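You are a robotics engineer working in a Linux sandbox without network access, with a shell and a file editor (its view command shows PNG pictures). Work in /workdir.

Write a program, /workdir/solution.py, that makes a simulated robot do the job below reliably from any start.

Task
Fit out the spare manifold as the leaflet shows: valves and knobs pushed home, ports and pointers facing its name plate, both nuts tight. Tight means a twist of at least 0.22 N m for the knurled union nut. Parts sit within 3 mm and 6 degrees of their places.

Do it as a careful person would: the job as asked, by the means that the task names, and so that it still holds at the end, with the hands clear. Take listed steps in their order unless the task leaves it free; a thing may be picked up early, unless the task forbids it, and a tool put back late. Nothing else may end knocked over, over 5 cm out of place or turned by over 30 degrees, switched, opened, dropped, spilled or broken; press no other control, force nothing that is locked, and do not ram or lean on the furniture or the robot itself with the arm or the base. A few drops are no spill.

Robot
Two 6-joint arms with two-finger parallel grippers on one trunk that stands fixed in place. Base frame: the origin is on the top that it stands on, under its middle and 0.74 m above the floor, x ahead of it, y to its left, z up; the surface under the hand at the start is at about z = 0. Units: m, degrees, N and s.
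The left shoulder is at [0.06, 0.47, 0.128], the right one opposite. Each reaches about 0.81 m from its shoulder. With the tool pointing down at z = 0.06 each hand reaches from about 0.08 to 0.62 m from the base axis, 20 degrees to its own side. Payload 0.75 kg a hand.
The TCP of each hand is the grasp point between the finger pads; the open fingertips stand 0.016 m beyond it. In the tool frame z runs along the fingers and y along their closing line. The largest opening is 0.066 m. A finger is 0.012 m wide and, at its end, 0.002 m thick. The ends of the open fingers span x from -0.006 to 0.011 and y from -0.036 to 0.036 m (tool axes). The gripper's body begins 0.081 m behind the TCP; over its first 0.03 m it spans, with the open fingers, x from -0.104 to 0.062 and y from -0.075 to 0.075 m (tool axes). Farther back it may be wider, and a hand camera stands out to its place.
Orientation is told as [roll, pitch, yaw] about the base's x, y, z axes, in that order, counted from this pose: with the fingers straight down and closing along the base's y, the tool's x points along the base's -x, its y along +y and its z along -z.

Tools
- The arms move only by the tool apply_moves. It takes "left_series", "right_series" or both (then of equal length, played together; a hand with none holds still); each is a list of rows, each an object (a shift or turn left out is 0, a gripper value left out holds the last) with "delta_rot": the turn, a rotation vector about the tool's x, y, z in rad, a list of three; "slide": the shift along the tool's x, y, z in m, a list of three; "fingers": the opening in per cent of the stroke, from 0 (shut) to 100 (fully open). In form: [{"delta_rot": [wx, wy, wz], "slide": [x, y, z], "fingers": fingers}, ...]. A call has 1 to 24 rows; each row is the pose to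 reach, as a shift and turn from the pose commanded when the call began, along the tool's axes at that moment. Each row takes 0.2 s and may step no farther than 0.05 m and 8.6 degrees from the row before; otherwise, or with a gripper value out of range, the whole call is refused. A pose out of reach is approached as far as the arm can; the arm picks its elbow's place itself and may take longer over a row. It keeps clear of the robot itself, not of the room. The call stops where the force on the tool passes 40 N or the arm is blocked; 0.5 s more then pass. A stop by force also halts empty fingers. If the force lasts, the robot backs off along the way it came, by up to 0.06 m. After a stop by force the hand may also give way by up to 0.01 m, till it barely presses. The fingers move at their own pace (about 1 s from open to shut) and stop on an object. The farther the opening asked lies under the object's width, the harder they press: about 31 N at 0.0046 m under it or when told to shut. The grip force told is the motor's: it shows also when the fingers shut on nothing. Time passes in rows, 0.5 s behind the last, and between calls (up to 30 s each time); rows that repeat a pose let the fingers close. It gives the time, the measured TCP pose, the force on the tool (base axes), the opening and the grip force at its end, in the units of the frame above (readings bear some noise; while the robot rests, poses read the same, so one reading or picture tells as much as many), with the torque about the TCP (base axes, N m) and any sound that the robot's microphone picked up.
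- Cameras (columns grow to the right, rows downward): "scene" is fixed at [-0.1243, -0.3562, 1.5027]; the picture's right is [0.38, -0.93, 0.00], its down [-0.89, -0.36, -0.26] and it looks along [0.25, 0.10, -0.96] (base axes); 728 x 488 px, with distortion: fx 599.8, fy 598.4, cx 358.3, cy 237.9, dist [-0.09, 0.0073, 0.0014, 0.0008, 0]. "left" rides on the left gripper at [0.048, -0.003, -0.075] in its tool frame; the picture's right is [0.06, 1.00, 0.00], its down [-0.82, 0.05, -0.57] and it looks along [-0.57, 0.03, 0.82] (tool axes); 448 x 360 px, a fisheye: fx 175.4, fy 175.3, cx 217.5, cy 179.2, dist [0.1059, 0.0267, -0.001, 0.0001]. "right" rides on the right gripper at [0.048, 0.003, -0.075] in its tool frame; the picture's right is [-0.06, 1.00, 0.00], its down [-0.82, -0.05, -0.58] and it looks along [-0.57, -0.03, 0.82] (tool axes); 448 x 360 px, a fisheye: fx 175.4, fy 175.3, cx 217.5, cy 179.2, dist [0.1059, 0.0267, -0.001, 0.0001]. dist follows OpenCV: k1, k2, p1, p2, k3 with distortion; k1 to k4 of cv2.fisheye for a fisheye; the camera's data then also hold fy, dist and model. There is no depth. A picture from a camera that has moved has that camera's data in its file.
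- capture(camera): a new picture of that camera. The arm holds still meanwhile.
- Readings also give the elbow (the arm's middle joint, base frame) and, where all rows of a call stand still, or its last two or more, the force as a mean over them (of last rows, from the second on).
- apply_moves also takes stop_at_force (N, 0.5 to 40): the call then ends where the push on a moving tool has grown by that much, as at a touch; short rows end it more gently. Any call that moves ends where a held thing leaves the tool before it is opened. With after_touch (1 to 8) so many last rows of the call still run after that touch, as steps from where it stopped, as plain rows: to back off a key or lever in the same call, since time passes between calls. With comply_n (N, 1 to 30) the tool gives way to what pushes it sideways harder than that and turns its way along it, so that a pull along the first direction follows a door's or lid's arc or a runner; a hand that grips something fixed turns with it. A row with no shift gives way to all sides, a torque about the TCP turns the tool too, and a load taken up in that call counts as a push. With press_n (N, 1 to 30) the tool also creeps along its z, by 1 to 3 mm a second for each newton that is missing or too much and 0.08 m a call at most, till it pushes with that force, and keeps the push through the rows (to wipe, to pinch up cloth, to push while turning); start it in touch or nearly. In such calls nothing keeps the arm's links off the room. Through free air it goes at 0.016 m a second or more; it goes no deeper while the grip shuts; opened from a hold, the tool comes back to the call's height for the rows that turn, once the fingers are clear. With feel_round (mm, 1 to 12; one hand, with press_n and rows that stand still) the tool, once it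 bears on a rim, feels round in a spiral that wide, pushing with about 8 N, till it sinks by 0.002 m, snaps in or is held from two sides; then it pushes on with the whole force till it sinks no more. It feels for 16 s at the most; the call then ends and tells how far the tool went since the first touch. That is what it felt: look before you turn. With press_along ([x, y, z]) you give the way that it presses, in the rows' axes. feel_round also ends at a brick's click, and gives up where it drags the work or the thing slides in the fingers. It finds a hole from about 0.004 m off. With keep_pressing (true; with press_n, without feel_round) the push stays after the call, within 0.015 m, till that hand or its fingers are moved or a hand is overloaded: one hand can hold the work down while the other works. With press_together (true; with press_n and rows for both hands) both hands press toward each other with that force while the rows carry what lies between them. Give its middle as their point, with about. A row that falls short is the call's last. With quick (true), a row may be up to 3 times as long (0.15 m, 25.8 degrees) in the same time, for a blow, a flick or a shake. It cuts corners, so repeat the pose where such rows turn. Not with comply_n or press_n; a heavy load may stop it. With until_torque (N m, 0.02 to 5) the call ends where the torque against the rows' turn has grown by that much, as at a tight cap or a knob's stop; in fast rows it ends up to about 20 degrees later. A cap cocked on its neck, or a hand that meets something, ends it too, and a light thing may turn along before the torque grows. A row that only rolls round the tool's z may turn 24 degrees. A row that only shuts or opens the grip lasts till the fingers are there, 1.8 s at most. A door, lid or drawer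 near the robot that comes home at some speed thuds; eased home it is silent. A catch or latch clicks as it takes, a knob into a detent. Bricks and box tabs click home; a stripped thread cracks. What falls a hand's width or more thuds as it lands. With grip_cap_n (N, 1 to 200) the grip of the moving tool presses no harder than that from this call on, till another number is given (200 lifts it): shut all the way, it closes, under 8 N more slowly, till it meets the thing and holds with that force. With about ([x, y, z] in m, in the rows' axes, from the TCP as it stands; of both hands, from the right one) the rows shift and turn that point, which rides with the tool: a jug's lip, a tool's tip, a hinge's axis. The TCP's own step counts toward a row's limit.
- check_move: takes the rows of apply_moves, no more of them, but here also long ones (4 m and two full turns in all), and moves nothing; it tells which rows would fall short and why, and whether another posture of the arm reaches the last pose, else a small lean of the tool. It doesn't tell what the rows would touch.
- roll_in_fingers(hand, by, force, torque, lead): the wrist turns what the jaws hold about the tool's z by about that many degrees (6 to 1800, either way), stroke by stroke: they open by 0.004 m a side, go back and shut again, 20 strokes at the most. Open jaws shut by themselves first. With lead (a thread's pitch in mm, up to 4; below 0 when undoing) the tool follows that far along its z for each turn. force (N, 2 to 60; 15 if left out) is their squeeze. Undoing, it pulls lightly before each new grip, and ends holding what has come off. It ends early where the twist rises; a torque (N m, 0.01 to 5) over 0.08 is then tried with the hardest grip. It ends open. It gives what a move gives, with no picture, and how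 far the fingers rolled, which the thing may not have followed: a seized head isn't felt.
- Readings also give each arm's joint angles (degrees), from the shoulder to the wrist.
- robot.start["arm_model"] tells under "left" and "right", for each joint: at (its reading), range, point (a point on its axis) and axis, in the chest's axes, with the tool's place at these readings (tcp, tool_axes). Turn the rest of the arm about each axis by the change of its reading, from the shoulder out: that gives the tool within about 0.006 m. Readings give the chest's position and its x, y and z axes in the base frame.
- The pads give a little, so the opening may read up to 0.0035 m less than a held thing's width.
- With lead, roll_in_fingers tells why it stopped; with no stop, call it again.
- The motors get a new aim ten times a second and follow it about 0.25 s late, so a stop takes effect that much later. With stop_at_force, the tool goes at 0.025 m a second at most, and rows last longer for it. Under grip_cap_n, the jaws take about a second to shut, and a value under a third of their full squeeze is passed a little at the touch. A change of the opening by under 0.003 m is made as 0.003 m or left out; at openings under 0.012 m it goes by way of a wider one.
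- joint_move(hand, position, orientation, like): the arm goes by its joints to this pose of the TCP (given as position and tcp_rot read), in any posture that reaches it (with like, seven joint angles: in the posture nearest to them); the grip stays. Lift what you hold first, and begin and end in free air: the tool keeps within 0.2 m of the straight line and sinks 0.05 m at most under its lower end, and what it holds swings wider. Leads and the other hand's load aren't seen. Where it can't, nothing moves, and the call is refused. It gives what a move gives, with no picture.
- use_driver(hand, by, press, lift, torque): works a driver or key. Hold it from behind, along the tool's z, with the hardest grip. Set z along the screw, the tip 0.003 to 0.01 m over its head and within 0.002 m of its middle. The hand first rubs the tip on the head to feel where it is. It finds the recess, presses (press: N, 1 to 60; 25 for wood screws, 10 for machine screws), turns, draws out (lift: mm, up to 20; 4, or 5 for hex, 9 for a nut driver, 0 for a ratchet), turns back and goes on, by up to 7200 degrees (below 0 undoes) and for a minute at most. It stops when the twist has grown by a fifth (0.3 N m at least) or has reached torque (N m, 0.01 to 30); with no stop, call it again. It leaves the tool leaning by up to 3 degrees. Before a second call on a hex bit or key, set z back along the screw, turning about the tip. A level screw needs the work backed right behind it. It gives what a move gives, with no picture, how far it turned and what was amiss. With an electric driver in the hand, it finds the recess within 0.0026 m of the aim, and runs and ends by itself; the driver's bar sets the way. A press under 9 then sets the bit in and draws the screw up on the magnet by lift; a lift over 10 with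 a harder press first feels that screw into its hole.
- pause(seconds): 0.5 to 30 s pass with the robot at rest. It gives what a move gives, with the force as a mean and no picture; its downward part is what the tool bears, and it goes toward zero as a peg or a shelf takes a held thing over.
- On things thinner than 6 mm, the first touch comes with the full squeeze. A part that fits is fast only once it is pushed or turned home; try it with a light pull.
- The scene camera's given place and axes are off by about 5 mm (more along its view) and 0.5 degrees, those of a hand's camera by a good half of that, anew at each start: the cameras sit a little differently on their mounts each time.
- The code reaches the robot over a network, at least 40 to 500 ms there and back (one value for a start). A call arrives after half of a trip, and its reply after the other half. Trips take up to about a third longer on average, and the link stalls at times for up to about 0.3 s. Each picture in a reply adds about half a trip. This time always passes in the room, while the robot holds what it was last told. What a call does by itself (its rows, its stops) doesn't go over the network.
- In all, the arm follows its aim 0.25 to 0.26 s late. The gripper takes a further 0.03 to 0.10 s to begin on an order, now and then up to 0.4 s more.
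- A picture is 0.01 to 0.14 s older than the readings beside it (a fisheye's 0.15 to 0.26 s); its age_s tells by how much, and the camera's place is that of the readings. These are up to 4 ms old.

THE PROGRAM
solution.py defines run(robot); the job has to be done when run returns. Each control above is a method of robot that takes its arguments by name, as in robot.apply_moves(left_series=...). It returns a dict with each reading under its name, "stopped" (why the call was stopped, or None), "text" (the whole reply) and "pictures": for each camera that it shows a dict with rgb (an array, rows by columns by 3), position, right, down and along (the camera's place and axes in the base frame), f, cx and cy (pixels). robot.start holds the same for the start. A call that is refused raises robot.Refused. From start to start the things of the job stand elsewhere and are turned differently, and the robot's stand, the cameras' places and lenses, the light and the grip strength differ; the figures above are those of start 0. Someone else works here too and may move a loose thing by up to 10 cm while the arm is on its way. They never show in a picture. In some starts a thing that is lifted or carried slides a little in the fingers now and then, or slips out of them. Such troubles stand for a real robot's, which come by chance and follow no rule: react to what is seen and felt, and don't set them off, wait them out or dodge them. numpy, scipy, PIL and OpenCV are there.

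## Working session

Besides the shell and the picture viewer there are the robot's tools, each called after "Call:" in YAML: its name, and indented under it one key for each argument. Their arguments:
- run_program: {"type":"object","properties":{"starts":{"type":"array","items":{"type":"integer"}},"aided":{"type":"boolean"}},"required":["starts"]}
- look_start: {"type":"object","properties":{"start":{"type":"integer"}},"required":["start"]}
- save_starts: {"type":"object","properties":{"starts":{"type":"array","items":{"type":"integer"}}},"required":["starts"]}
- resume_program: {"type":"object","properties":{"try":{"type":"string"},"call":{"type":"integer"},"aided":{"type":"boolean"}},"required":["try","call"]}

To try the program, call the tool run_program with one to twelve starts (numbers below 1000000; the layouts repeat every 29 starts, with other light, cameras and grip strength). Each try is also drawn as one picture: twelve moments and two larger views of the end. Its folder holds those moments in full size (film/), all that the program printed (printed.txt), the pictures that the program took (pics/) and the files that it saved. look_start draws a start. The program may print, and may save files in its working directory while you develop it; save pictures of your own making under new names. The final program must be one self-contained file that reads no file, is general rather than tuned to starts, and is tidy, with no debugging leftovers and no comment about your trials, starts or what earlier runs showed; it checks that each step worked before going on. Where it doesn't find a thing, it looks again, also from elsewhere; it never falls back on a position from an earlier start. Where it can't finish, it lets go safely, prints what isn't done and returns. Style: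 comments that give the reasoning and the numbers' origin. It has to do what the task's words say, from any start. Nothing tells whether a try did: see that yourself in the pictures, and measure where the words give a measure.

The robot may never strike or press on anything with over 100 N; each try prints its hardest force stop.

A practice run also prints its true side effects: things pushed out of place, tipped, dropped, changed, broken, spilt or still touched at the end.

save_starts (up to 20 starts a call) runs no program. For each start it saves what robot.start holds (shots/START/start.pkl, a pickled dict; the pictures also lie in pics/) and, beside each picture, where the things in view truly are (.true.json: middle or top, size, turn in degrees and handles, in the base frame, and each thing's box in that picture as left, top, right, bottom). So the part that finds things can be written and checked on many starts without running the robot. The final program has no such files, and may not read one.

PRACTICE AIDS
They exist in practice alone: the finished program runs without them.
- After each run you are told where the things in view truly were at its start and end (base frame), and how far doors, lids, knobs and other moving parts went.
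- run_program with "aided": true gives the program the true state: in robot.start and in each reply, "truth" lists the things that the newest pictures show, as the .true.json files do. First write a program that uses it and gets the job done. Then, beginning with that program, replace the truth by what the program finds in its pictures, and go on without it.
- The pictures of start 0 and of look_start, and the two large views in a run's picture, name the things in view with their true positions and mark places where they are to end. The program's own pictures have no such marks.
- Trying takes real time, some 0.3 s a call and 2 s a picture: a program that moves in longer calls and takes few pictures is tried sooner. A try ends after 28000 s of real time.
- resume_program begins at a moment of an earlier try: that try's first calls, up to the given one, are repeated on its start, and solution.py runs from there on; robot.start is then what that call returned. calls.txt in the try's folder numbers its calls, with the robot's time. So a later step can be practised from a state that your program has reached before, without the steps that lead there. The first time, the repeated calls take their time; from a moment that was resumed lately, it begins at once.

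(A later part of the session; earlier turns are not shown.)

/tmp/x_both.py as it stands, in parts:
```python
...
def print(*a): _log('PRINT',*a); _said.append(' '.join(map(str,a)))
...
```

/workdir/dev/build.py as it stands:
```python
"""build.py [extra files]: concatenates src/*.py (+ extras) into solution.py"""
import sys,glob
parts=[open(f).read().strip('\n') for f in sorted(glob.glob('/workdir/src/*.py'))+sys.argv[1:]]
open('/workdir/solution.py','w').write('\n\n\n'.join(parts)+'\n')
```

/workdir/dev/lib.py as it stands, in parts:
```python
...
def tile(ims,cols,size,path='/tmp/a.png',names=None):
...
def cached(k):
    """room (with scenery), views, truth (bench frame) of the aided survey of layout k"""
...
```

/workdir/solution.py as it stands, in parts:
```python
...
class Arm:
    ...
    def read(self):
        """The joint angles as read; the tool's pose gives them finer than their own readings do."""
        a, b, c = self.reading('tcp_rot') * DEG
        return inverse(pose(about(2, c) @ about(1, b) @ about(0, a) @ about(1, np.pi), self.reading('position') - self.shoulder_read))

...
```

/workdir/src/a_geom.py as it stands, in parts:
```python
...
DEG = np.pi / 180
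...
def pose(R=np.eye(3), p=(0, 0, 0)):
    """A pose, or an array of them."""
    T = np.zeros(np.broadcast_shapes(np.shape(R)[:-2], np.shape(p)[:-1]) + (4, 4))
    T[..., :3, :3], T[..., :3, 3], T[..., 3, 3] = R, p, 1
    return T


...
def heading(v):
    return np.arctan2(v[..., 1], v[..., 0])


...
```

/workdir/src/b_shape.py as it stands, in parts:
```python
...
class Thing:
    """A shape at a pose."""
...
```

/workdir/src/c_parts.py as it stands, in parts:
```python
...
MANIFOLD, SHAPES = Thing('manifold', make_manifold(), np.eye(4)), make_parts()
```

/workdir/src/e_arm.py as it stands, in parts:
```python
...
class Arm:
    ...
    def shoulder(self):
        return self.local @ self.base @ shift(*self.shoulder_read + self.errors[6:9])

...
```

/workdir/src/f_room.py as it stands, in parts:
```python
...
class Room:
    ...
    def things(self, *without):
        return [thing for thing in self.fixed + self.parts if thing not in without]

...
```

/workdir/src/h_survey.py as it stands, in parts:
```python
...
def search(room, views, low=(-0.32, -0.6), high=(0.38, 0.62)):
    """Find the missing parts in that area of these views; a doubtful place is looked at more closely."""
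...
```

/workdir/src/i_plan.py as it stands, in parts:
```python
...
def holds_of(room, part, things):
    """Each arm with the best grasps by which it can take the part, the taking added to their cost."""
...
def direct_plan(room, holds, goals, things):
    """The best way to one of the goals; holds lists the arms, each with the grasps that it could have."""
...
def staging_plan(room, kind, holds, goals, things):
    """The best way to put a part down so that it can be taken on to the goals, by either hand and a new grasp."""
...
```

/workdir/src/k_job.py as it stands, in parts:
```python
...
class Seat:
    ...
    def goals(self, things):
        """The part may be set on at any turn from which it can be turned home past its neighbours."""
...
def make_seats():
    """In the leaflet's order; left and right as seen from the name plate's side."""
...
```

```bash
cd /workdir; cat dev/lib.py; cat dev/rp.py; ls runs/033_start218/pics | head -5; ls runs/033_start218/pics | wc -l; ls runs | grep -E "start(15|44|73|102|131)$"
```

```text
import sys,pickle,glob,json,time,os
sys.path.insert(0,'/workdir/dev')
for _f in sorted(glob.glob('/workdir/src/*.py')): exec(compile(open(_f).read(),_f,'exec'))
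np.set_printoptions(precision=2,suppress=True,linewidth=200)
SU=spread_of(1,1)
def load_log(path):
    out=[]
    with open(path+'/log.pkl','rb') as f:
        while True:
            try: out.append(pickle.load(f))
            except EOFError: return out
def overlay(view,items,s=3,box=None,gamma=0.7,flip=False):
    im=(255*(view.rgb[...,::-1]/255.)**gamma).astype(np.uint8); im=cv2.resize(im,None,fx=s,fy=s,interpolation=cv2.INTER_CUBIC)
    for uv,col in items:
        for u in uv: cv2.circle(im,(int(round(((u[0]+.5)*s-.5)*16)),int(round(((u[1]+.5)*s-.5)*16))),12,col,-1,cv2.LINE_AA,4)
    if box is not None: im=im[int(max(0,box[1])*s):int(box[3]*s),int(max(0,box[0])*s):int(box[2]*s)]
    return im[::-1,::-1].copy() if flip else im
def tile(ims,cols,size,path='/tmp/a.png',names=None):
    out=[]
    for i,im in enumerate(ims):
        o=np.zeros((size[1],size[0],3),np.uint8)
        if im.size:
            f=min(size[0]/im.shape[1],size[1]/im.shape[0]); im=cv2.resize(im,None,fx=f,fy=f,interpolation=cv2.INTER_AREA if f<1 else cv2.INTER_CUBIC)[:size[1],:size[0]]; o[:im.shape[0],:im.shape[1]]=im
        if names: cv2.putText(o,str(names[i]),(3,14),0,.45,(0,0,255),1,cv2.LINE_AA)
        out.append(o)
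    while len(out)%cols: out.append(np.zeros_like(out[0]))
    cv2.imwrite(path,np.vstack([np.hstack(out[i:i+cols]) for i in range(0,len(out),cols)]))
class End(BaseException): pass
class Replay:
    """Plays a log back, whatever the program asks: moves return the readings before the next capture."""
    class Refused(Exception): pass
    def __init__(s,path): s.L=load_log(path); s.start=s.L[0][2]; s.i=1
    def __getattr__(s,n):
        def f(**k):
            if s.i>=len(s.L): raise End()
            m,kk,r=s.L[s.i][:3]
            if m!=n: raise End('diverged at %d: %s vs %s'%(s.i,n,m))
            s.i+=1; return r
        return f
class Kin:
    """A robot without physics or pictures, for trying the motion planning."""
    class Refused(Exception): pass
    def __init__(s,start):
        s.start=start; s.state=dict(start); s.t=0; s.calls=0; s.aim={}
    def _set(s,h,T):
        s.aim[h]=T; R=T[:3,:3]@about(1,np.pi); s.state=dict(s.state)
        s.state[h+'_position']=T[:3,3]; s.state[h+'_tcp_rot']=np.array([np.arctan2(R[2,1],R[2,2]),-np.arcsin(R[2,0]),np.arctan2(R[1,0],R[0,0])])/DEG
        s.state['stopped']=None; s.state['text']=''; s.state['t']=s.t; return s.state
    def joint_move(s,hand,position,orientation,like=None): s.t+=3; a,b,c=np.array(orientation)*DEG; return s._set(hand,pose(about(2,c)@about(1,b)@about(0,a)@about(1,np.pi),position))
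    def pause(s,seconds): s.t+=seconds; return s.state
    def capture(s,camera): return {'pictures':{camera:s.start['pictures'][camera]}}
    def apply_moves(s,left_series=None,right_series=None,**o):
        h='left' if left_series else 'right'; rows=left_series or right_series; s.t+=.2*len(rows)+.7; s.calls+=1; last=np.eye(4)
        for r in rows:
            T=nudged(np.eye(4),np.r_[r['slide'],r['delta_rot']]); d=step_between(last,T); last=T
            assert norm(d[:3])<=.05 and (norm(d[3:])<=8.6*DEG or norm(d[3:5])<1e-4 and abs(d[5])<24*DEG),d
            if 'fingers' in r: s.state[h+'_width']=r['fingers']*FULL_OPENING/100
        return s._set(h,s.aim[h]@last)
NAMES={'centring ring':'ring','hose nipple':'nipple','blanking plug':'plug','manifold y valve':'valve','cream stem knob':'knob','knurled union nut':'nut'}
def truth_of(L,first=False):
    """all things that the log's replies named: {(name,centre): entry}"""
    out={}
    for n,k,r in (l[:3] for l in L):
        T=r.get('truth') or []
        for t in (T if isinstance(T,list) else T.get('things',[])): out[(t['name'],tuple(t['centre']))]=t
    return list(out.values())
def man_y(L):
    for t in truth_of(L):
        if t['name']=='new cartridge': return t['centre'][1]-.42
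        if t['name']=='red clamp bar': return t['centre'][1]-.57
def survey_of(path):
    r=Replay(path); room=Room(r); views=survey(room); return room,views,r.L
def layout_path(k): return glob.glob('/workdir/runs/01[567]_start%d'%k)[0]
def cached(k):
    """room (with scenery), views, truth (bench frame) of the aided survey of layout k"""
    f='/workdir/cache/%d.pkl'%k
    if not os.path.exists(f):
        room,V,L=survey_of(layout_path(k)); find_scenery(room,V); sc=room.fixed[4:]; assert len(sc)==6; tr=truth_of(L); y=man_y(L)
        for t in tr: t['at']=np.array(t['centre'])-(.28,y,0)
        arms=[(a.base,a.errors,a.sightings,a.mount,0) for a in room.arms]
        vs=[({'rgb':v.rgb,'f':v.focal[0],'fy':v.focal[1],'cx':v.centre[0],'cy':v.centre[1],'dist':v.dist,'model':'fisheye' if v.fisheye else 'x','right':v.pose[:3,0],'down':v.pose[:3,1],'along':v.pose[:3,2],'position':v.pose[:3,3]},v.clear,[(a.shape.cones,a.shape.marks,a.pose) for a in v.arms]) for v in V]
        os.makedirs('/workdir/cache',exist_ok=True); pickle.dump((L[0][2],arms,vs,[(s.pose,s.share) for s in sc],tr),open(f,'wb'))
    start,arms,vs,sc,tr=pickle.load(open(f,'rb')); room=Room(Kin(start)); V=[]
    for a,s in zip(room.arms,arms): a.base,a.errors,a.sightings,a.mount,_=s; a.jump_to(PARKED)
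    for p,c,A in vs:
        v=View(p); v.clear=c; V.append(v)
        for cones,marks,T in A: s=Shape(40); s.cones=cones; s.marks=marks; v.arms.append(Thing('arm',s,T))
    room.fixed=[MANIFOLD,Thing('mast', Shape(20).lathe([(50, 0), (50, 45), (36, 70), (36, 900)]), room.arms[0].base)]+[a.foot() for a in room.arms]
    for (t,_),(T,sh) in zip(make_scenery(),sc): t=t.at(T); t.share=sh; room.fixed.append(t)
    return room,V,tr
def plan_view(room,extra=(),s=1000):
    im=np.full((int(.9*s),int(1.5*s),3),255,np.uint8)
    px=lambda P:np.c_[(.75-P[:,1])*s,(.5-P[:,0])*s].astype(int)
    for t in room.things()+list(extra):
        col={'valve':(0,0,0),'nut':(255,0,0),'knob':(0,160,200),'ring':(0,0,255),'plug':(0,0,160),'nipple':(0,160,0)}.get(t.kind,(150,150,150))
        for u in px(apply(t.pose,t.shape.marks[:,:3])): cv2.circle(im,tuple(map(int,u)),1,col,-1)
    for a in room.arms: cv2.circle(im,tuple(map(int,px(a.shoulder[None,:3,3])[0])),int(.6*s),(200,200,255),1)
    return im
"""rp(run): the run's own solution as a module, with a Replay robot"""
import sys,importlib.util; sys.path.insert(0,'/workdir/dev')
import lib
def rp(run):
    spec=importlib.util.spec_from_file_location('S','/workdir/runs/%s/solution.py'%run); S=importlib.util.module_from_spec(spec); spec.loader.exec_module(S)
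    S._D.write=False; S._D.troubles=99; S._D.until=1e9
    return S,lib.Replay('/workdir/runs/'+run)
def go(S,r):
    try: S._run(S.Logged(r))
    except lib.End as e: print('end',e)
000_left.json
000_left.png
000_right.json
000_right.png
000_scene.json
448
016_start15
022_start44
```

```bash
cd /workdir/dev; export OMP_NUM_THREADS=1; cat > /tmp/n1.py <<'E'
from lib import *
room,V,tr=cached(15)
search(room,V) if False else None
for t in tr: print(t['name'],t['at']*1e3,t.get('turn'),t.get('size'))
for t in room.fixed: print(t.kind,t.pose[:3,3]*1e3,heading(t.pose[:3,0])/DEG)
print([ (a.name,a.shoulder[:3,3]*1e3) for a in room.arms])
E
python /tmp/n1.py 2>&1 || PYTHONPATH=. python /tmp/n1.py; cat /workdir/dev/t6.py | head -40
```

```text
Traceback (most recent call last):
  File "/tmp/n1.py", line 1, in <module>
    from lib import *
ModuleNotFoundError: No module named 'lib'
"""kinematic dry run of the job on cached layouts, vision stubbed"""
import lib
from lib import *
def parts_of(k,room,V):
    f='/workdir/cache/parts%d.pkl'%k
    if not os.path.exists(f):
        keep=lib.close_views; lib.close_views=lambda room,p,d,n:V
        search(room,V); lib.close_views=keep
        pickle.dump([(p.kind,p.pose) for p in room.parts],open(f,'wb'))
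    room.parts=[Thing(n,SHAPES[n],T) for n,T in pickle.load(open(f,'rb'))]
def dry(k):
    room,V,tr=cached(k); parts_of(k,room,V); rob=room.link.robot; out=[]
    if missing(room):
        for t in tr:
            if NAMES.get(t['name'])=='nipple' and 'nipple' in missing(room): room.parts.append(Thing('nipple',SHAPES['nipple'],shift(*t['at'][:2],.004)))
    lib.friction=lambda q:(np.zeros(6),np.zeros(6))
    for a in room.arms: a.jump_to(PARKED)
    class FV:
        def __init__(s,arm): s.eye=(arm.tool@arm.mount)[:3,3]
    room.look=lambda arm:FV(arm)
    def refit_(views,part,*a,**k): p=part.at(part.pose); p.quality=1; return p
    lib.refit=refit_; lib.recognise=lambda v,g,o,e:refit_(v,e); lib.review=lambda *a:None; lib.sharpest=lambda v,*a:v
    lib.measure_load=lambda room,arm:None
    def take_(room,arm,part,grasp,views):
        rob.w=float(grasp['width']); G=grasp['pose']; lean=angle_between(-G[:3,2],EZ)/DEG
        out.append('%s%s(%.0f,%.0f|h%.0f l%.0f c%.1f)'%(part.kind[:2],arm.name[0].upper(),*part.middle[:2]*1e3,grasp['band'][2,3]*1e3,lean,grasp['cost'])); TAKE(room,arm,part,grasp,views)
    def put_(room,arm,goals):
        g=present_grasp(arm); c=(goals.rate(arm,g,room.things())[:,0]); i=c.argmin(); p=arm.load; PUT(room,arm,goals)
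        out[-1]+='>%.1f'%(c[i]-goals.costs[i])+('' if p.pose[2,3]>.06 else ' STAGE(%.0f,%.0f,%.1f)'%(*p.middle[:2]*1e3,goals.costs[i])); return p
    lib.take=take_; lib.put=put_
    am=Kin.apply_moves
    def moves(**o):
        r=am(rob,**o); rob.state['heard']='snap' if 'press_n' in o else None
        for h in('left','right'):
            if rob.state[h+'_width']==0: rob.state[h+'_width']=rob.w
            rob.state[h+'_ft_torque']=[0,0,.5]
        return r
    rob.apply_moves=moves
    seats=make_seats(); t=time.process_time(); lib.print=lambda s:out.append('!!'+s)
    work(room,seats)Traceback (most recent call last):
  File "/tmp/n1.py", line 1, in <module>
    from lib import *
  File "/workdir/dev/lib.py", line 3, in <module>
    for _f in sorted(glob.glob('/workdir/src/*.py')): exec(compile(open(_f).read(),_f,'exec'))
                                                      ~~~~^^^^^^^^^^^^^^^^^^^^^^^^^^^^^^^^^^^^
  File "/workdir/src/a_geom.py", line 13, in <module>
    import cv2
ModuleNotFoundError: No module named 'cv2'
```

View /workdir/runs/033_start218/film.png

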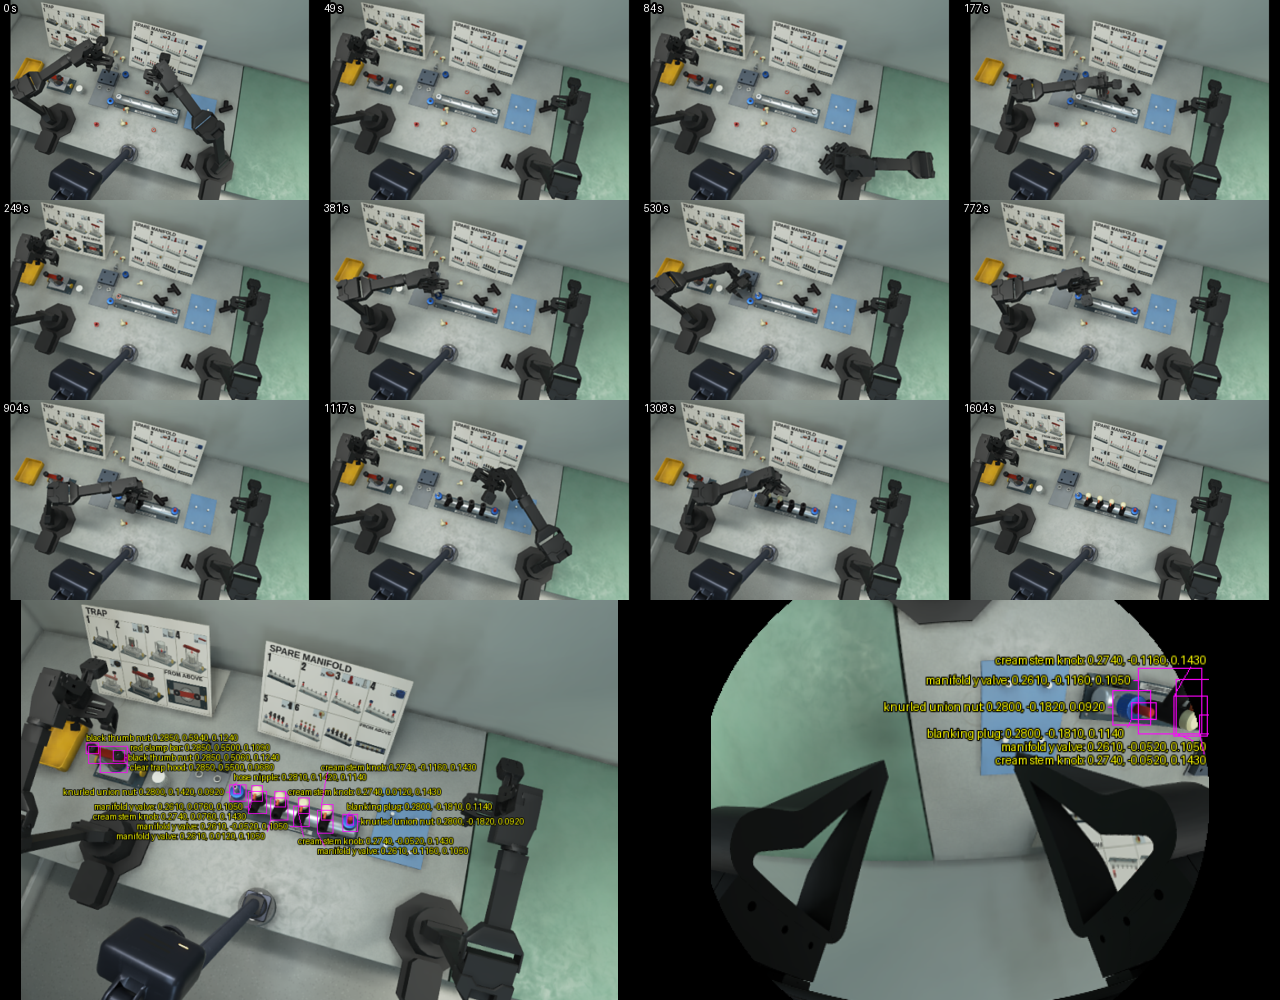

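```bash
cd /workdir/dev; export OMP_NUM_THREADS=1; cat > t46.py <<'E'
from lib import *
import lib
room,V,tr=cached(15)
room.parts=[Thing(n,SHAPES[n],T) for n,T in pickle.load(open('/workdir/cache/parts15.pkl','rb'))]
for t in tr:
    if 'nipple' in t['name']: print(t)
for t in room.fixed+room.parts: print(t.kind,t.pose[:3,3]*1e3,heading(t.pose[:3,0])/DEG, t.pose[:3,2])
print([ (a.name,a.shoulder[:3,3]*1e3) for a in room.arms])
for p in room.parts:
    if p.kind=='nipple':
        th=room.things(p); H=holds_of(room,p,th)
        for a,g in H: print(a.name,len(g),g['cost'][:10])
        seat=make_seats()[2]; goals=seat.goals(th)
        print(direct_plan(room,H,goals,th).cost,[staging_plan(room,'nipple',H,goals,th).cost for _ in range(6)])
E
python t46.py; cat /workdir/src/g_find.py | sed -n 1,140p
```

```text
{'name': 'hose nipple', 'centre': [0.496, 0.25, 0.01], 'size': [0.027, 0.027, 0.04], 'yaw': -95.0, 'tilt': 102, 'foot_top_z': [-0.012, 0.033], 'at': array([0.22, 0.27, 0.01])}
manifold [0. 0. 0.] 0.0 [0. 0. 1.]
mast [-276.35   25.6    -0.  ] 0.11175671005734336 [0. 0. 1.]
arm [-217.27  495.72    0.  ] 0.11175671005734336 [0. 0. 1.]
arm [-215.44 -444.28    0.  ] 0.11175671005734336 [0. 0. 1.]
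board [ 54.63 290.66  -0.33] 0.04876704174674991 [ 0. -0.  1.]
board [  56.05 -315.84   -2.34] 0.15423276096427418 [ 0.01 -0.01  1.  ]
cartridge [ -5.16 421.24  -0.82] 0.7312235128884345 [ 0. -0.  1.]
trap [  4.4  572.42  -0.39] 0.06641714823526469 [-0. -0.  1.]
leaflet [234.24 -10.69  -4.77] -3.682352724808395 [-0.82  0.04  0.57]
leaflet [245.54 582.5   -2.77] -0.14866407493690068 [-0.82  0.    0.58]
valve [  98.62 -420.74   15.2 ] 31.742159676897845 [ 0.53 -0.85 -0.02]
valve [ 134.12 -164.73   14.05] 138.12073822771254 [ 0.67  0.74 -0.01]
valve [-196.07 -296.74   14.71] -99.32318212086318 [-0.99  0.16 -0.02]
valve [ 85.54 -25.91  14.83] -35.14313881581545 [-0.57 -0.82  0.05]
nut [173.3  192.37  -0.25] 0.0003336229126749533 [-0.01 -0.    1.  ]
nut [-22.   225.27   5.4 ] 0.2937849890601277 [-0.01 -0.25  0.97]
knob [-124.65  108.58   14.71] -52.256504041565286 [-0.79 -0.61  0.  ]
knob [273.71 244.8   13.62] 98.34757026687097 [ 0.99  0.14 -0.  ]
knob [-45.86 106.88  19.37] 115.5579907584825 [0.9  0.43 0.01]
knob [304.21 306.6   13.93] 84.55685501800276 [ 1.   -0.1  -0.01]
plug [-175.49  254.11    0.26] -0.0005417914970309962 [0.01 0.   1.  ]
ring [-115.    -74.03    6.86] 0.003594589799077797 [ 0.01 -0.    1.  ]
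ring [99.1  29.32  6.68] 0.00025040834669387964 [ 0. -0.  1.]
nipple [196.67 267.95  13.34] -102.65407749501018 [ 0.98  0.12 -0.17]
[('left', array([-224.68,  490.56,  127.98])), ('right', array([-229.66, -450.57,  127.52]))]
left 22 [1.14 1.22 1.44 1.45 1.52 1.58 1.62 1.75 1.98 2.05]
right 0 []
2.4167905635074742 [np.float64(7.027861951437402), np.float64(6.884942355719805), np.float64(7.179696021670622), np.float64(6.827304625764925), np.float64(6.862421344252618), np.float64(6.877634234643397)]
# ---------------------------------------------------------------------------------------------
# Finding loose parts: guesses from a map of the bench, then a fit of each guess to the pictures.
# ---------------------------------------------------------------------------------------------

COUNTS = {'valve': 4, 'nut': 2, 'knob': 4, 'plug': 1, 'ring': 2, 'nipple': 1}
SURE = {'valve': 0.5, 'nut': 0.42, 'knob': 0.33, 'plug': 0.48, 'ring': 0.42, 'nipple': 0.46}
CELL = 2 * MM                                  # of the map
LEVELS = (12 * MM, 40 * MM)                    # the middles of lying parts, and of standing or raised ones


def grounded(part):
    """The part's pose with its middle over the origin and its lowest point on the bench."""
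    return shift(*-part.middle[:2], -apply(part.pose, part.shape.marks[:, :3])[:, 2].min()) @ part.pose


def resting(kind, tilt, roll):
    """An upright knob rests on its head, with its stem in a hole."""
    T = grounded(Thing(kind, SHAPES[kind], pitch(tilt * DEG) @ yaw(roll * DEG)))
    return shift(z=-STEM_LENGTH * MM * (kind == 'knob' and not tilt)) @ T


# The ways in which each part can rest: its axis' tilt and its roll about that axis, in degrees,
# and what it costs to put it down so, since it might roll or topple.
RESTS = {kind: [(resting(kind, tilt, roll), cost) for tilt, roll, cost in ways] for kind, ways in {
    'ring': [(0, 0, 0)], 'plug': [(0, 0, 0), (101, 0, 1.5)], 'nipple': [(0, 0, 0), (101, 0, 1.5)],
    'nut': [(0, 0, 0), (90, 0, 3), (180, 0, np.inf)],
    'valve': [(90, 90, 0), (90, -90, 0), (0, 0, np.inf), (180, 0, np.inf)],
    'knob': [(90, 62, 0), (90, -62, 0), (90, 180, np.inf), (180, 0, np.inf), (0, 0, np.inf)]}.items()}


def is_round(kind):
    return kind not in ('valve', 'knob')


@functools.cache
def templates(kind):
    """For each rest and every 15 degrees: the pose, and for each paint a kernel that matches it on the map."""
    shape = SHAPES[kind]
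    half = int(norm(shape.bounds[1]) / CELL) + 4
    cells = np.dstack([*np.mgrid[-half:half + 1, -half:half + 1] * CELL, np.zeros((2 * half + 1,) * 2)])
    made = []
    for rest, _ in RESTS[kind]:
        eye = apply(inv(rest), EZ)
        seen = shape.paints_seen(eye, unit(apply(inv(rest), cells.reshape(-1, 3)) - eye)).reshape(cells.shape[:2])
        kernels = {}
        for paint in set(seen[seen > STEEL]) or {STEEL}:
            inside = (seen == paint).astype(np.float32)
            around = cv2.dilate(inside, cv2.getStructuringElement(cv2.MORPH_ELLIPSE, (9, 9)))
            around -= cv2.dilate(inside, np.ones((3, 3)))
            # The knob's small pointer shows less surely than its body.
            weight = 1 if kind != 'knob' else 0.35 if paint == RED else 0.65
            kernels[paint] = weight * (inside / inside.sum() - around / around.sum())
        for degrees in range(0, 1 if is_round(kind) and abs(rest[2, 2]) > 0.99 else 360, 15):
            M = cv2.getRotationMatrix2D((half, half), degrees, 1)
            made.append((yaw(degrees * DEG) @ rest, {paint: cv2.warpAffine(k, M, k.shape) for paint, k in kernels.items()}))
    return made


def open_to_level(view, level, things):
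    """1 for the pixels whose rays come down to that level unhindered."""
    rows, columns = view.clear.shape
    uv = np.dstack(np.meshgrid(np.arange(1.5, columns, 4), np.arange(1.5, rows, 4)))
    rays = view.rays(uv.reshape(-1, 2))
    depths = first_hits([*things, *view.arms], view.eye, rays, 2 * MM)
    free = view.eye[2] + np.minimum(depths, 9) * rays[:, 2] < level
    return view.clear * cv2.resize(free.reshape(uv.shape[:2]).astype(np.uint8), (columns, rows), interpolation=cv2.INTER_NEAREST)


def widened(mask, cells):
    return cv2.dilate(mask.astype(np.uint8), cv2.getStructuringElement(cv2.MORPH_ELLIPSE, (2 * cells + 1,) * 2)) > 0


class BenchMap:
    """The paints of several views, laid onto one level; the layer for steel holds fine contrast."""

    def __init__(self, views, low, high, level, things):
        x, y = np.meshgrid(*(np.arange(a, b, CELL) for a, b in zip(low, high)), indexing='ij')
        self.points = np.dstack([x, y, np.full(x.shape, level)]).astype(np.float32)
        self.paints, self.seen = np.zeros((5, *x.shape), np.float32), np.zeros(x.shape, np.float32)
        for view in views:
            sight = self.points - view.eye.astype(np.float32)
            squares = np.einsum('ijk,ijk->ij', sight, sight)
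            steep = np.nonzero((sight[..., 2] ** 2 > 0.3 * squares) & (sight @ view.pose[:3, 2] > 0))
            uv = view.project(self.points[steep])
            # Near and steep views count most; the latter show a tall thing where it stands.
            weight = sample(open_to_level(view, level, things), uv, cv2.INTER_NEAREST) * (sight[steep][:, 2] ** 2 / squares[steep]) ** 3
            weight *= (view.focal[0] / 500) ** 2 / squares[steep]
            gx, gy, gain = view.slopes()
            contrast = np.sqrt((gx * gx + gy * gy) @ np.full(3, 1 / 3, np.float32)) * gain
            steel = ramp(contrast, 3, 10) * cv2.erode(view.paints[STEEL], np.ones((5, 5)))
            for layer, image in zip(self.paints, (steel, *view.paints[1:])):
                layer[steep] += weight * sample(image, uv) / 255
            self.seen[steep] += weight
        self.paints /= self.seen + 0.01
        # The outlines of the known things have contrast too; the manifold's plate has lettering, and is dark itself.
        outlines = self.cells(np.vstack([apply(thing.pose, thing.shape.marks[:, :3]) for thing in things if thing.kind == 'board']
                                        + [np.zeros((0, 3))]))
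        plate = (abs(x) < 0.047) & (abs(y) < 0.198)
        self.paints[STEEL, widened(outlines, 3) | widened(self.seen < 0.01, 5) | widened(plate, 2)] = 0
        self.paints[DARK, plate] *= level > LEVELS[0]
        self.taken = np.zeros(x.shape, bool)
        for thing in things:
            if thing.kind in SHAPES:
                self.erase(thing)

    def cells(self, points):
        """A mask of the cells under these points."""
        edges = (np.arange(n + 1) * CELL + low - CELL / 2 for n, low in zip(self.seen.shape, self.points[0, 0]))
        return np.histogram2d(points[:, 0], points[:, 1], list(edges))[0] > 0

    def erase(self, part):
        covered = widened(self.cells(part.skin), 3)
        self.taken |= covered
        self.paints[STEEL, widened(covered, 3)] = 0
        for paint in set(part.shape.skin[:, 3].astype(int)):
            self.paints[paint, covered] = 0

    def guesses(self, kinds):
        """The places that look most like one of those parts, one by one; for each, a few unlike poses."""
        made = [(kind, *template) for kind in kinds for template in templates(kind)]
        scores = [sum(cv2.filter2D(self.paints[paint], -1, kernel) for paint, kernel in kernels.items()).astype(np.float16)
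                  for _, _, kernels in made]
        best = np.zeros(self.seen.shape, np.float32)
        for score in scores:
            np.maximum(best, score, out=best)
        while (best := best * ~self.taken).max() > 0.1:          # parts score from 0.15 on
            i, j = np.unravel_index(best.argmax(), best.shape)
            near = np.s_[max(i - 4, 0):i + 5, max(j - 4, 0):j + 5]
            found = []
            for k in np.argsort([-score[near].max() for score in scores]):
                kind, T = made[k][0], shift(*self.points[near].reshape(-1, 3)[scores[k][near].argmax(), :2]) @ made[k][1]
                axes, like = [2] if is_round(kind) else [0, 2], [guess.pose for guess in found if guess.kind == kind]
                # A standing part is always worth a try: seen from the side, it is smeared on the map.
                if (len(like) < 4 or abs(T[2, 2]) > 0.99 and is_round(kind)) and all(
                        angle_between(T[:3, axes].T, other[:3, axes].T).max() > 35 * DEG for other in like):
                    found.append(Thing(kind, SHAPES[kind], T))
            yield found
            cv2.circle(best, (int(j), int(i)), 14 if 'valve' in kinds else 10, 0, -1)
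```

```bash
cd /workdir; cat dev/x_dbg.py | head -120; ls runs/033_start218/pics | sed -n '1,12p'; awk '$2>150 && $2<420 && $4=="capture"' runs/033_start218/calls.txt | tr '\n' ';'
```

```text
import pickle, time, resource, os, builtins, traceback
np.set_printoptions(precision=1, suppress=True, linewidth=200)
_NAMES={'centring ring':'ring','hose nipple':'nipple','blanking plug':'plug','manifold y valve':'valve','cream stem knob':'knob','knurled union nut':'nut'}
class _D: troubles=7; until=2300; n=0; t=0; f=None; truth=[]; y=None; room=None; depth=0; view=None; write=True; lines=[]
def _log(*a):
    s='%d %.0fs '%(_D.n,_D.t)+' '*_D.depth+' '.join(str(x) for x in a); _D.lines.append(s)
    if _D.f: _D.f.write(s+'\n'); _D.f.flush()
class Logged:
    def __init__(s, r):
        s.r = r; s.start = r.start; s.Refused = r.Refused; s.f = open('log.pkl', 'wb') if _D.write else None; s.dump(('start', {}, r.start))
    def dump(s,x):
        if s.f: pickle.dump(x, s.f); s.f.flush()
        r=x[2]; _D.t=r.get('t',_D.t); T=r.get('truth')
        if T:
            _D.truth=T if isinstance(T,list) else T.get('things',[])
            for t in _D.truth:
                if _D.y is None and t['name']=='new cartridge': _D.y=t['centre'][1]-.42
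                if _D.y is None and t['name']=='red clamp bar': _D.y=t['centre'][1]-.57
        if r.get('stopped'): _log('STOPPED',r['stopped'])
        if r.get('heard'): _log('HEARD',r['heard'])
    def __getattr__(s, n):
        def f(**k):
            if len(_said)>=_D.troubles or _D.t>_D.until: raise SystemError('capped')
            r = getattr(s.r, n)(**k); _D.n += 1; s.dump((n, k, r)); return r
        return f
def _true(p):
    c=[t for t in _D.truth if _NAMES.get(t['name'])==p.kind]
    if not c or _D.y is None: return ''
    t=min(c,key=lambda t:norm(np.array(t['centre'])-(.28,_D.y,0)-p.middle)); e=(p.middle-np.array(t['centre'])+(.28,_D.y,0))*1e3
    if p.kind in('valve','knob') and t.get('tilt',0)<20 and p.pose[2,2]>.9:
        h=(t['yaw']-90)*DEG; e[:2]-=p.shape.bounds[0][0]*1e3*(p.pose[:2,0]-(np.cos(h),np.sin(h)))
        return 'axerr%s tt%.0f dh%.0f'%(e,t.get('tilt',0),wrap(heading(p.pose[:3,0])-h)/DEG)
    return 'err%s tt%.0f ty%.0f'%(e,t.get('tilt',0),t.get('yaw',0))
def _p(p): return '%s%s tilt%.0f hd%.0f'%(p.kind,p.middle*1e3,angle_between(p.pose[:3,2],EZ)/DEG,heading(p.pose[:3,0])/DEG)+(' s%.2f(e%.2f)'%(sureness(p),p.share) if hasattr(p,'quality') and hasattr(p,'share') else '')+' '+_true(p)
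def _shot(name,view,p):
    if not _D.write or not hasattr(view,'rgb'): return
    os.makedirs('v',exist_ok=True); u=view.project(p.skin); c=(u.min(0)+u.max(0))/2; h=max(30,np.ptp(u,axis=0).max()*.75); s=240/(2*h)
    M=np.array([[s,0,120-s*c[0]],[0,s,120-s*c[1]]]); im=cv2.warpAffine((255*(view.rgb[...,::-1]/255.)**.7).astype(np.uint8),M,(240,240),flags=cv2.INTER_CUBIC)
    for x in Edges(view,p,gap=3/s*2).uv: cv2.circle(im,tuple(int(v*16) for v in M@np.r_[x,1]),14,(0,255,0),-1,cv2.LINE_AA,4)
    cv2.imwrite('v/%04d_%s.png'%(_D.n,name),im)
def _wrap(name,before=None,after=None,indent=0):
    f=globals()[name]
    def g(*a,**k):
        if before: before(*a,**k)
        _D.depth+=indent
        try: r=f(*a,**k)
        finally: _D.depth-=indent
        if after: after(r,*a,**k)
        return r
    globals()[name]=g
def _keep(r,views,part,*a,**k): _D.last=(views,r)
_wrap('rated',after=_keep)
def _rec(r,views,g,others,*a):
    if _D.t>_D.t0:
        _log('recognise',_p(r)); v=sharpest(views,r,others)
        if v: _shot('rec',v[0],r)
_D.t0=1e9
_wrap('recognise',after=_rec)
def _found(r,room,*a):
    _D.t0=_D.t; _log('search done; missing',missing(room),'cpu %.0f'%time.process_time())
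    if not a[1:] and _D.t<200:
        for p in room.parts: _log('  ',_p(p))
_wrap('search',after=_found)
_wrap('lose',lambda room,p:_log('LOSE',_p(p)))
_wrap('bring',lambda room,seat,l:_log('== bring',seat.name),indent=1)
_wrap('fasten',lambda room,seat:_log('== fasten',seat.name,'turned %.1f'%(seat.turned()/DEG),seat.pushed),indent=1)
_wrap('put_aside',lambda *a:_log('== put aside'),indent=1)
_wrap('search_again',lambda *a:_log('== search again'),indent=1)
def _take(room,arm,part,g,views):
    G=inv(g['band'])@g['pose']; _log('take',arm.name,_p(part),'band',g['band'][:3,3]*1e3,'lean %.0f cost %.1f'%(angle_between(-G[:3,2],EZ)/DEG,g['cost']),'toolz',(part.pose@g['pose'])[:3,2])
_wrap('take',_take,indent=1)
def _close(arm,tool,back):
    if back>.03: _log('last look',_p(_D.last[1])); _shot('take',_D.last[0][0],_D.last[1])
_wrap('close_in',_close,lambda r,arm,tool,back:_log('closed in',step_between(tool,arm.tool)/spread_of(1,1),'q',arm.q/DEG))
_ML=measure_load
def measure_load(room,arm):
    before=arm.load.pose; L=room.look; got=[]
    room.look=lambda a:got.append(L(a)) or got[-1]
    try: _ML(room,arm)
    finally: del room.look
    p=arm.load.at(arm.tool@arm.load.pose); p.shape=_D.last[1].shape; p=rated(got,fit(got,p,known_to(.01,.01),(2,),room.things()),room.things()); b=inv(arm.grasp['pose']); _shot('held',got[0],p)
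    d=lambda A:np.r_[(arm.load.pose@arm.grasp['band']-A@arm.grasp['band'])[:3,3]*1e3,rotvec(arm.load.pose[:3,:3]@A[:3,:3].T)/DEG]
    _log('held w%.1f'%(arm.width*1e3),'vs plan',d(b),'vs last',d(before),_p(p))
_wrap('put',lambda room,arm,goals:_log('put',len(goals.poses)) if goals.entry else _log('STAGE'),indent=1)
_wrap('sink',lambda arm,tool,e:_log('sink from',(arm.tool-tool)[:3,3]*1e3,'q',arm.q/DEG),lambda r,arm,tool,e:_log('sunk',(arm.tool-tool)[:3,3]*1e3,'F',arm.reading('contact_force'),'w%.1f'%(arm.width*1e3)))
_EX=examine
def examine(room,seat,height):
    try: z=_EX(room,seat,height)
    finally:
        V,p=_D.last
        _log('examine',seat.name,'z%.1f'%(p.pose[2,3]*1e3),'xy',(p.pose[:2,3]-(0,seat.y))*1e3,_p(p),len(V))
        for i,v in enumerate(V[:2]): _shot('exam%d'%i,v,p)
    return z
_wrap('from_above',after=lambda r,room,seat,*a,**k:_log('above',r[0].name,'q',r[0].q/DEG))
_wrap('run_down',after=lambda r,arm,tool,turn:_log('stroke',r,'Tz %.2f'%arm.reading('ft_torque')[2],step_between(tool,arm.tool)/spread_of(1,1),'w%.1f'%(arm.width*1e3)))
_wrap('tighten',after=lambda r,arm,tool:_log('tighten %.2f'%r,step_between(tool,arm.tool)/spread_of(1,1)))
_SEND=Arm.send
def _send(s,aims,width=None,**o):
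    r=_SEND(s,aims,width,**o)
    if 'press_n' in o: _log('press',o['press_n'],s.tool[:3,3]*1e3,'F',s.reading('contact_force'),'w%.1f'%(s.width*1e3))
    return r
Arm.send=_send
_JT=Arm.jump_to
def _jt(s,T,**o):
    a=s.tool; t=_D.t; _JT(s,T,**o)
    if o: _log('anchor moved',(s.tool-a)[:3,3]*1e3,'in %.1f s'%(_D.t-t))
Arm.jump_to=_jt
_said=[]
def print(*a): _log('PRINT',*a); _said.append(' '.join(map(str,a)))
_run=run
def run(robot):
    if _D.write: _D.f=open('dbg.txt','w')
    try: _run(Logged(robot))
    except Exception: _log(traceback.format_exc()); builtins.print(traceback.format_exc()[-300:])
    builtins.print('%d troubles; %s; t %.0f cpu %.0f s, %d MB' % (len(_said)-1,''.join(_said[-1:])[:150],_D.t,time.process_time(), resource.getrusage(resource.RUSAGE_SELF).ru_maxrss // 1024))
000_left.json
000_left.png
000_right.json
000_right.png
000_scene.json
000_scene.png
004_scene.json
004_scene.png
008_left.json
008_left.png
010_left.json
010_left.png
67 151.6 s capture;72 158.1 s capture;76 164.7 s capture;83 176.9 s capture;85 181.2 s capture;92 189.3 s capture;94 192.3 s capture;98 195.9 s capture;104 202.2 s capture;106 205.7 s capture;110 212.2 s capture;114 225.1 s capture;119 231.2 s capture;122 235.6 s capture;125 238.2 s capture;130 243.7 s capture;132 246.7 s capture;135 252.7 s capture;137 254.4 s capture;139 256.0 s capture;141 257.5 s capture;143 261.4 s capture;149 268.6 s capture;153 276.8 s capture;156 279.4 s capture;162 285.7 s capture;164 288.9 s capture;166 291.8 s capture;168 295.0 s capture;174 302.4 s capture;177 309.7 s capture;179 311.2 s capture;185 318.1 s capture;189 325.8 s capture;191 334.0 s capture;193 340.1 s capture;198 346.9 s capture;201 351.1 s capture;205 354.8 s capture;216 367.1 s capture;219 371.6 s capture;220 372.0 s capture;223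 377.5 s capture;225 381.2 s capture;227 384.7 s capture;
```

```bash
cd /workdir; ls runs/033_start218/pics | grep png | awk -F_ '$1>=120 && $1<=200' | tr '\n' ' '; cd dev; cat > /tmp/m.py <<'E'
import sys; sys.path.insert(0,'/workdir/dev')
from lib import *
fs=sorted(glob.glob('/workdir/runs/033_start218/pics/*.png'))
fs=[f for f in fs if 130<=int(os.path.basename(f).split('_')[0])<=156]
tile([cv2.imread(f) for f in fs],4,(400,322),names=[os.path.basename(f) for f in fs])
E
python /tmp/m.py
```

```text
120_left.png 127_left.png 129_left.png 134_left.png 139_right.png 144_right.png 147_right.png 151_right.png 156_right.png 158_right.png 162_left.png 164_left.png 166_left.png 168_left.png 170_left.png 177_left.png 182_left.png 185_left.png 191_left.png 193_left.png 196_left.png 198_left.png 
```

View /tmp/a.png

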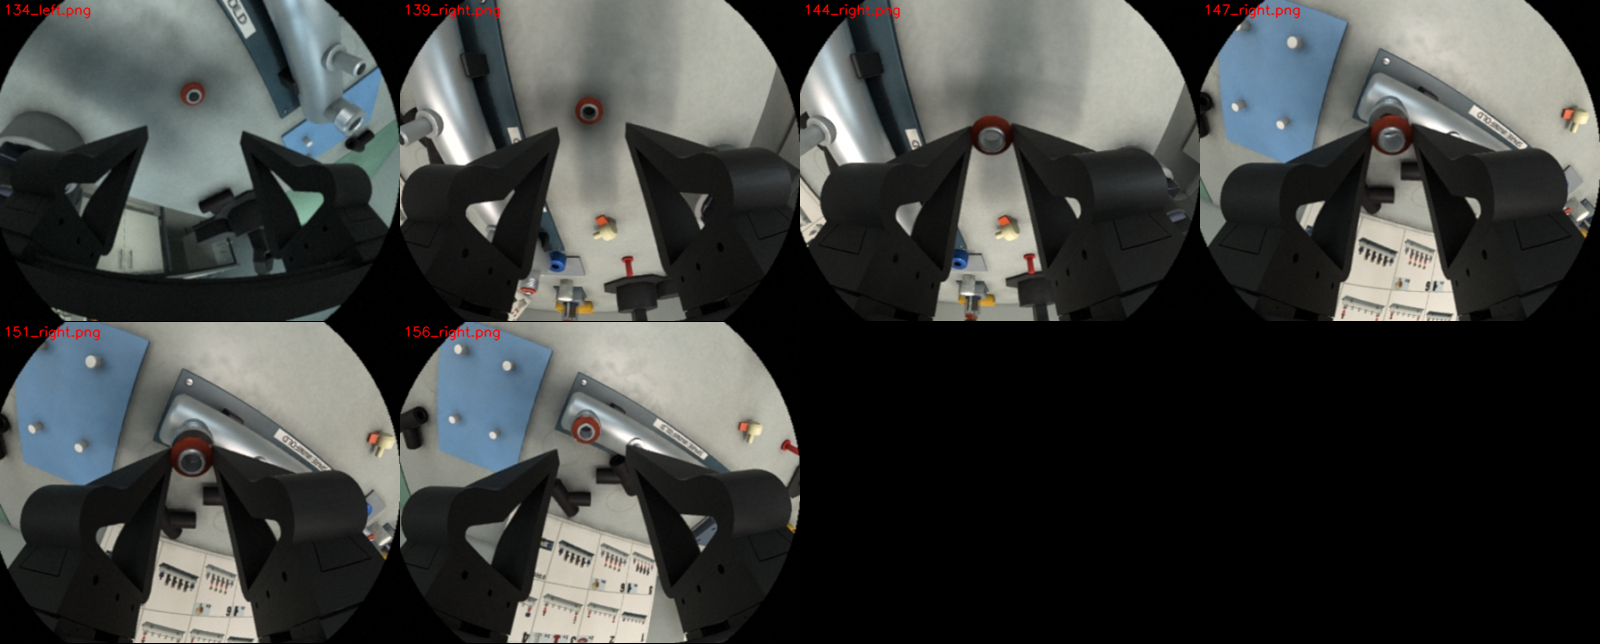

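```bash
cd /workdir/dev; sed -i 's/130<=/160<=/; s/<=156/<=185/' /tmp/m.py; python /tmp/m.py
```

```text
(no output)
```

View /tmp/a.png

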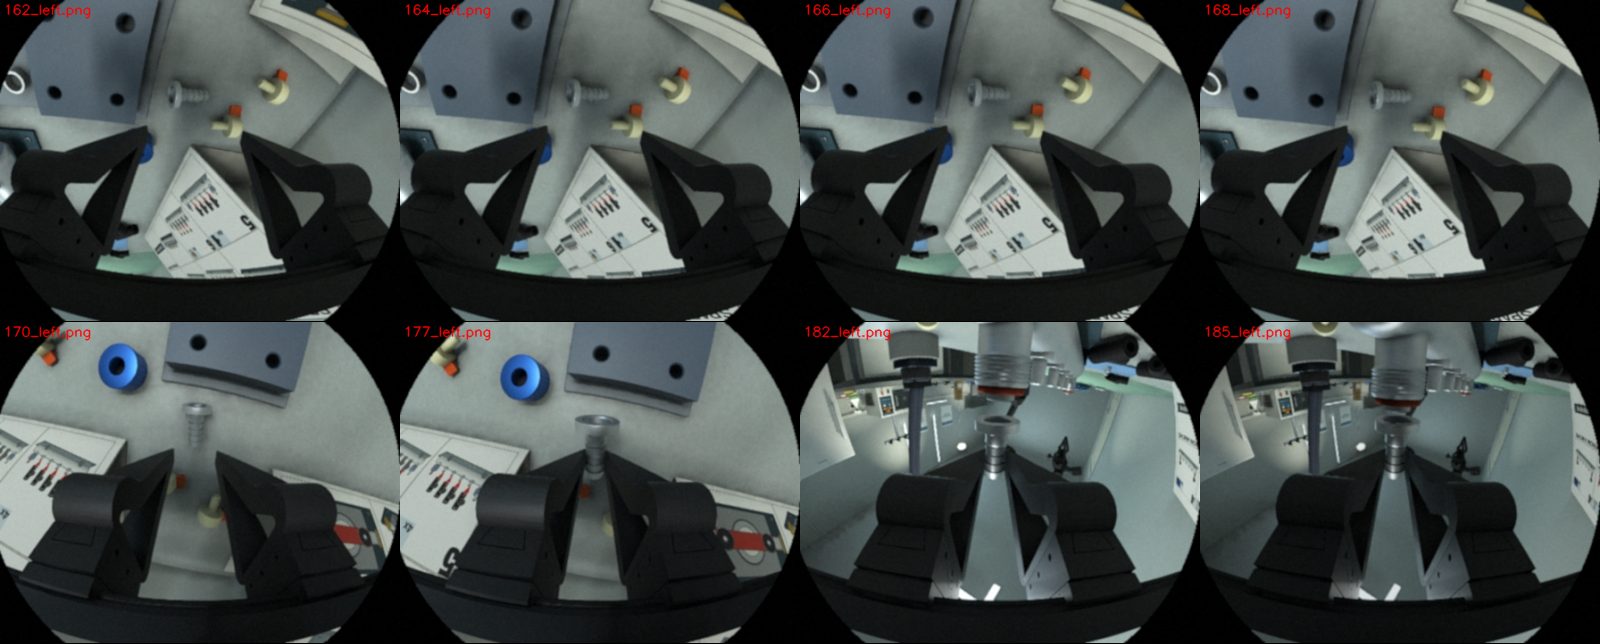

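```bash
cd /workdir; sed -n 140,260p src/g_find.py
```

```text
def visible(view, part, others):
    """The share of the part that nothing hides from the view."""
    points = part.skin[::5]
    shown = view.shows(view.project(points)) & ((points - view.eye) @ view.pose[:3, 2] > 0)
    return np.mean(shown & ~hidden([*others, *view.arms], view.eye, points)) if shown.any() else 0.0


def sharpest(views, part, others, count=3):
    """The views that show the part largest and most of it."""
    sizes = [view.focal[0] / norm(part.middle - view.eye) for view in views]
    rated = [(size * visible(view, part, others) ** 2, view) for size, view in zip(sizes, views) if size > 350]
    rated.sort(key=lambda pair: -pair[0])
    return [view for rating, view in rated[:count] if rating > max(150, 0.4 * rated[0][0])]


def colour_match(view, part, others):
    """How well the paints in and round the part's outline agree with the picture (0 to 1)."""
    corners = view.project(part.skin)
    low, high = corners.min(0) - 5, corners.max(0) + 5
    step = max(1.0, (high - low).max() / 40)
    uv = np.dstack(np.meshgrid(*(np.arange(a, b, step) for a, b in zip(low, high))))
    rays = view.rays(uv.reshape(-1, 2))
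    seen = part.shape.paints_seen(apply(inv(part.pose), view.eye), rays @ part.pose[:3, :3]).reshape(uv.shape[:2])
    depths = first_hits([*others, *view.arms], view.eye, rays, MM).reshape(seen.shape)
    usable = view.shows(uv) & (depths > norm(part.middle - view.eye))
    # Beside the part, a paint may as well belong to a neighbour.
    beside = cv2.dilate((seen >= 0).astype(np.uint8), np.ones((7, 7))) > 0
    beside &= (seen >= 0) | (view.eye[2] + np.minimum(depths, 9) * rays[:, 2].reshape(seen.shape) < 0)
    agree, total = 0.0, 1e-6
    for paint in set(seen[seen > STEEL]) or {STEEL}:
        shown, meant = view.paint_at(paint, uv), seen == paint
        area = usable & (meant if paint == STEEL else beside)
        # A ring's steel middle is all that tells it from a plug's flange.
        bare = 1 - ramp(shown[area & (seen == STEEL) & ~meant].sum() / ((area & (seen == STEEL)).sum() + 1), 0.4, 0.9)
        agree, total = agree + bare * shown[area & meant].sum(), total + np.maximum(shown, meant)[area].sum()
    return agree / total


def rated(views, part, others):
    """The fitted part with its quality: how well both its edges and its paints match the views."""
    part.quality = part.share * np.mean([colour_match(view, part, others) for view in views] or [0])
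    return part


def refit(views, part, others, mm, degrees, reaches=(6, 3, 2)):
    """The part fitted to the views, from a pose that is known so well."""
    rolled = np.diag(spread_of(0, (0, 0, 15 * (part.kind == 'knob'))) ** 2)
    stiffness = np.linalg.inv(np.linalg.inv(loosely(part, mm, degrees)) + rolled)
    part = rated(views, fit(views, part, stiffness, reaches, others), others)
    if part.kind == 'ring' and part.pose[2, 2] < 0:            # both its sides are alike
        part.pose = part.pose @ pitch(np.pi)
    return part


def at_rest(part, things):
    """The part in the nearest of its rests, on the bench or on the board or block that lies under most of it."""
    up = part.pose[2, :3]
    rests = np.array([rest for rest, _ in RESTS[part.kind]])
    # A knob lies at any roll at which its pointer keeps off the bench.
    if is_round(part.kind) or part.kind == 'knob' and up[0] > -0.45:
        rests = rests @ yaw(heading(rests[:, 2]) - heading(up))
    rest = rests[np.argmax(rests[:, 2, :3] @ up)]
    rested = part.at(pose(part.pose[:3, :3] @ swing(rest[2, :3], up), rest[2, 3] * EZ))
    rested.pose[:2, 3] = (part.middle - rested.middle)[:2]
    heights = np.arange(0, 0.032, 0.5 * MM)
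    solid = gaps(rested.skin[::4, None] * (1, 1, 0) + heights[:, None] * EZ, [t for t in things if t.kind not in SHAPES]) < 0
    rested.pose[2, 3] += np.median(np.where(solid[:, -1], 0, (solid * heights).max(1)))
    return rested


def sureness(part):
    """1 for a fit that is just good enough to be trusted."""
    return part.quality / SURE[part.kind]


def shaken(views, guess, others):
    """Fits that begin well away from the guess."""
    tries = sweep(views, guess, shift(*guess.middle), spread_of((7, 7, 3), 16), others, 2000) if views else []
    return [refit(views, part, others, 4, 10, (4, 3, 2)) for part in tries[:3]]


def recognise(views, guesses, others, earlier=None):
    """The best fit of the guesses, which all lie at one place, and of an earlier fit."""
    guesses = [at_rest(guess, others) for guess in guesses + [earlier] * bool(earlier)]
    views = sharpest(views, earlier or guesses[0], others)
    fitted = []

    def add_resting(part):
        fitted.append(refit(views, at_rest(part, others), others, (5, 5, 1), (2, 2, 12)))

    def add_leaning(part):
        """Only a part that touches something, or was put so, can be out of its rests; such a fit has to be clearly the better one."""
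        if part is earlier or gaps(part.skin, others, bench=False).min() < 4 * MM:
            fitted.append(refit(views, part, others, 4, 10))
            fitted[-1].quality *= 0.95

    def best():
        return max(fitted, key=lambda part: sureness(part) * possible(part, others))

    for guess in guesses:
        add_resting(guess)
    for part in [best()] + [earlier] * bool(earlier):
        add_leaning(part)
    for guess in [None, *guesses, None]:
        if 0.3 < sureness(best()) < 1.05:
            for part in shaken(views, guess or best(), others):
                add_resting(part)
                add_leaning(part)
    return best()


def possible(part, others):
    """Whether the part, as fitted, keeps out of the bench and the others; a knob's stem may stand in a hole."""
    if gaps(part.middle, [other for other in others if other.kind in SHAPES], bench=False) < 0:
        return False
    solid = part.shape.skin[:, 2] >= 0 if part.kind == 'knob' else slice(None)
    depths = np.minimum(gaps(part.skin, others, bench=False), part.skin[:, 2] + 2 * MM)[solid]
    return np.mean(depths < -2 * MM) < 0.12
```

```bash
cd /workdir; cp solution.py /workdir/old/final_v1.py; md5sum solution.py; python dev/build.py dev/x_dbg.py && sed -i 's/troubles=7; until=2300/troubles=14; until=300/' solution.py && python -c "import ast;ast.parse(open('solution.py').read())"
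```

```text
d14129699670c8ae5d0a4ed515692463  solution.py
```

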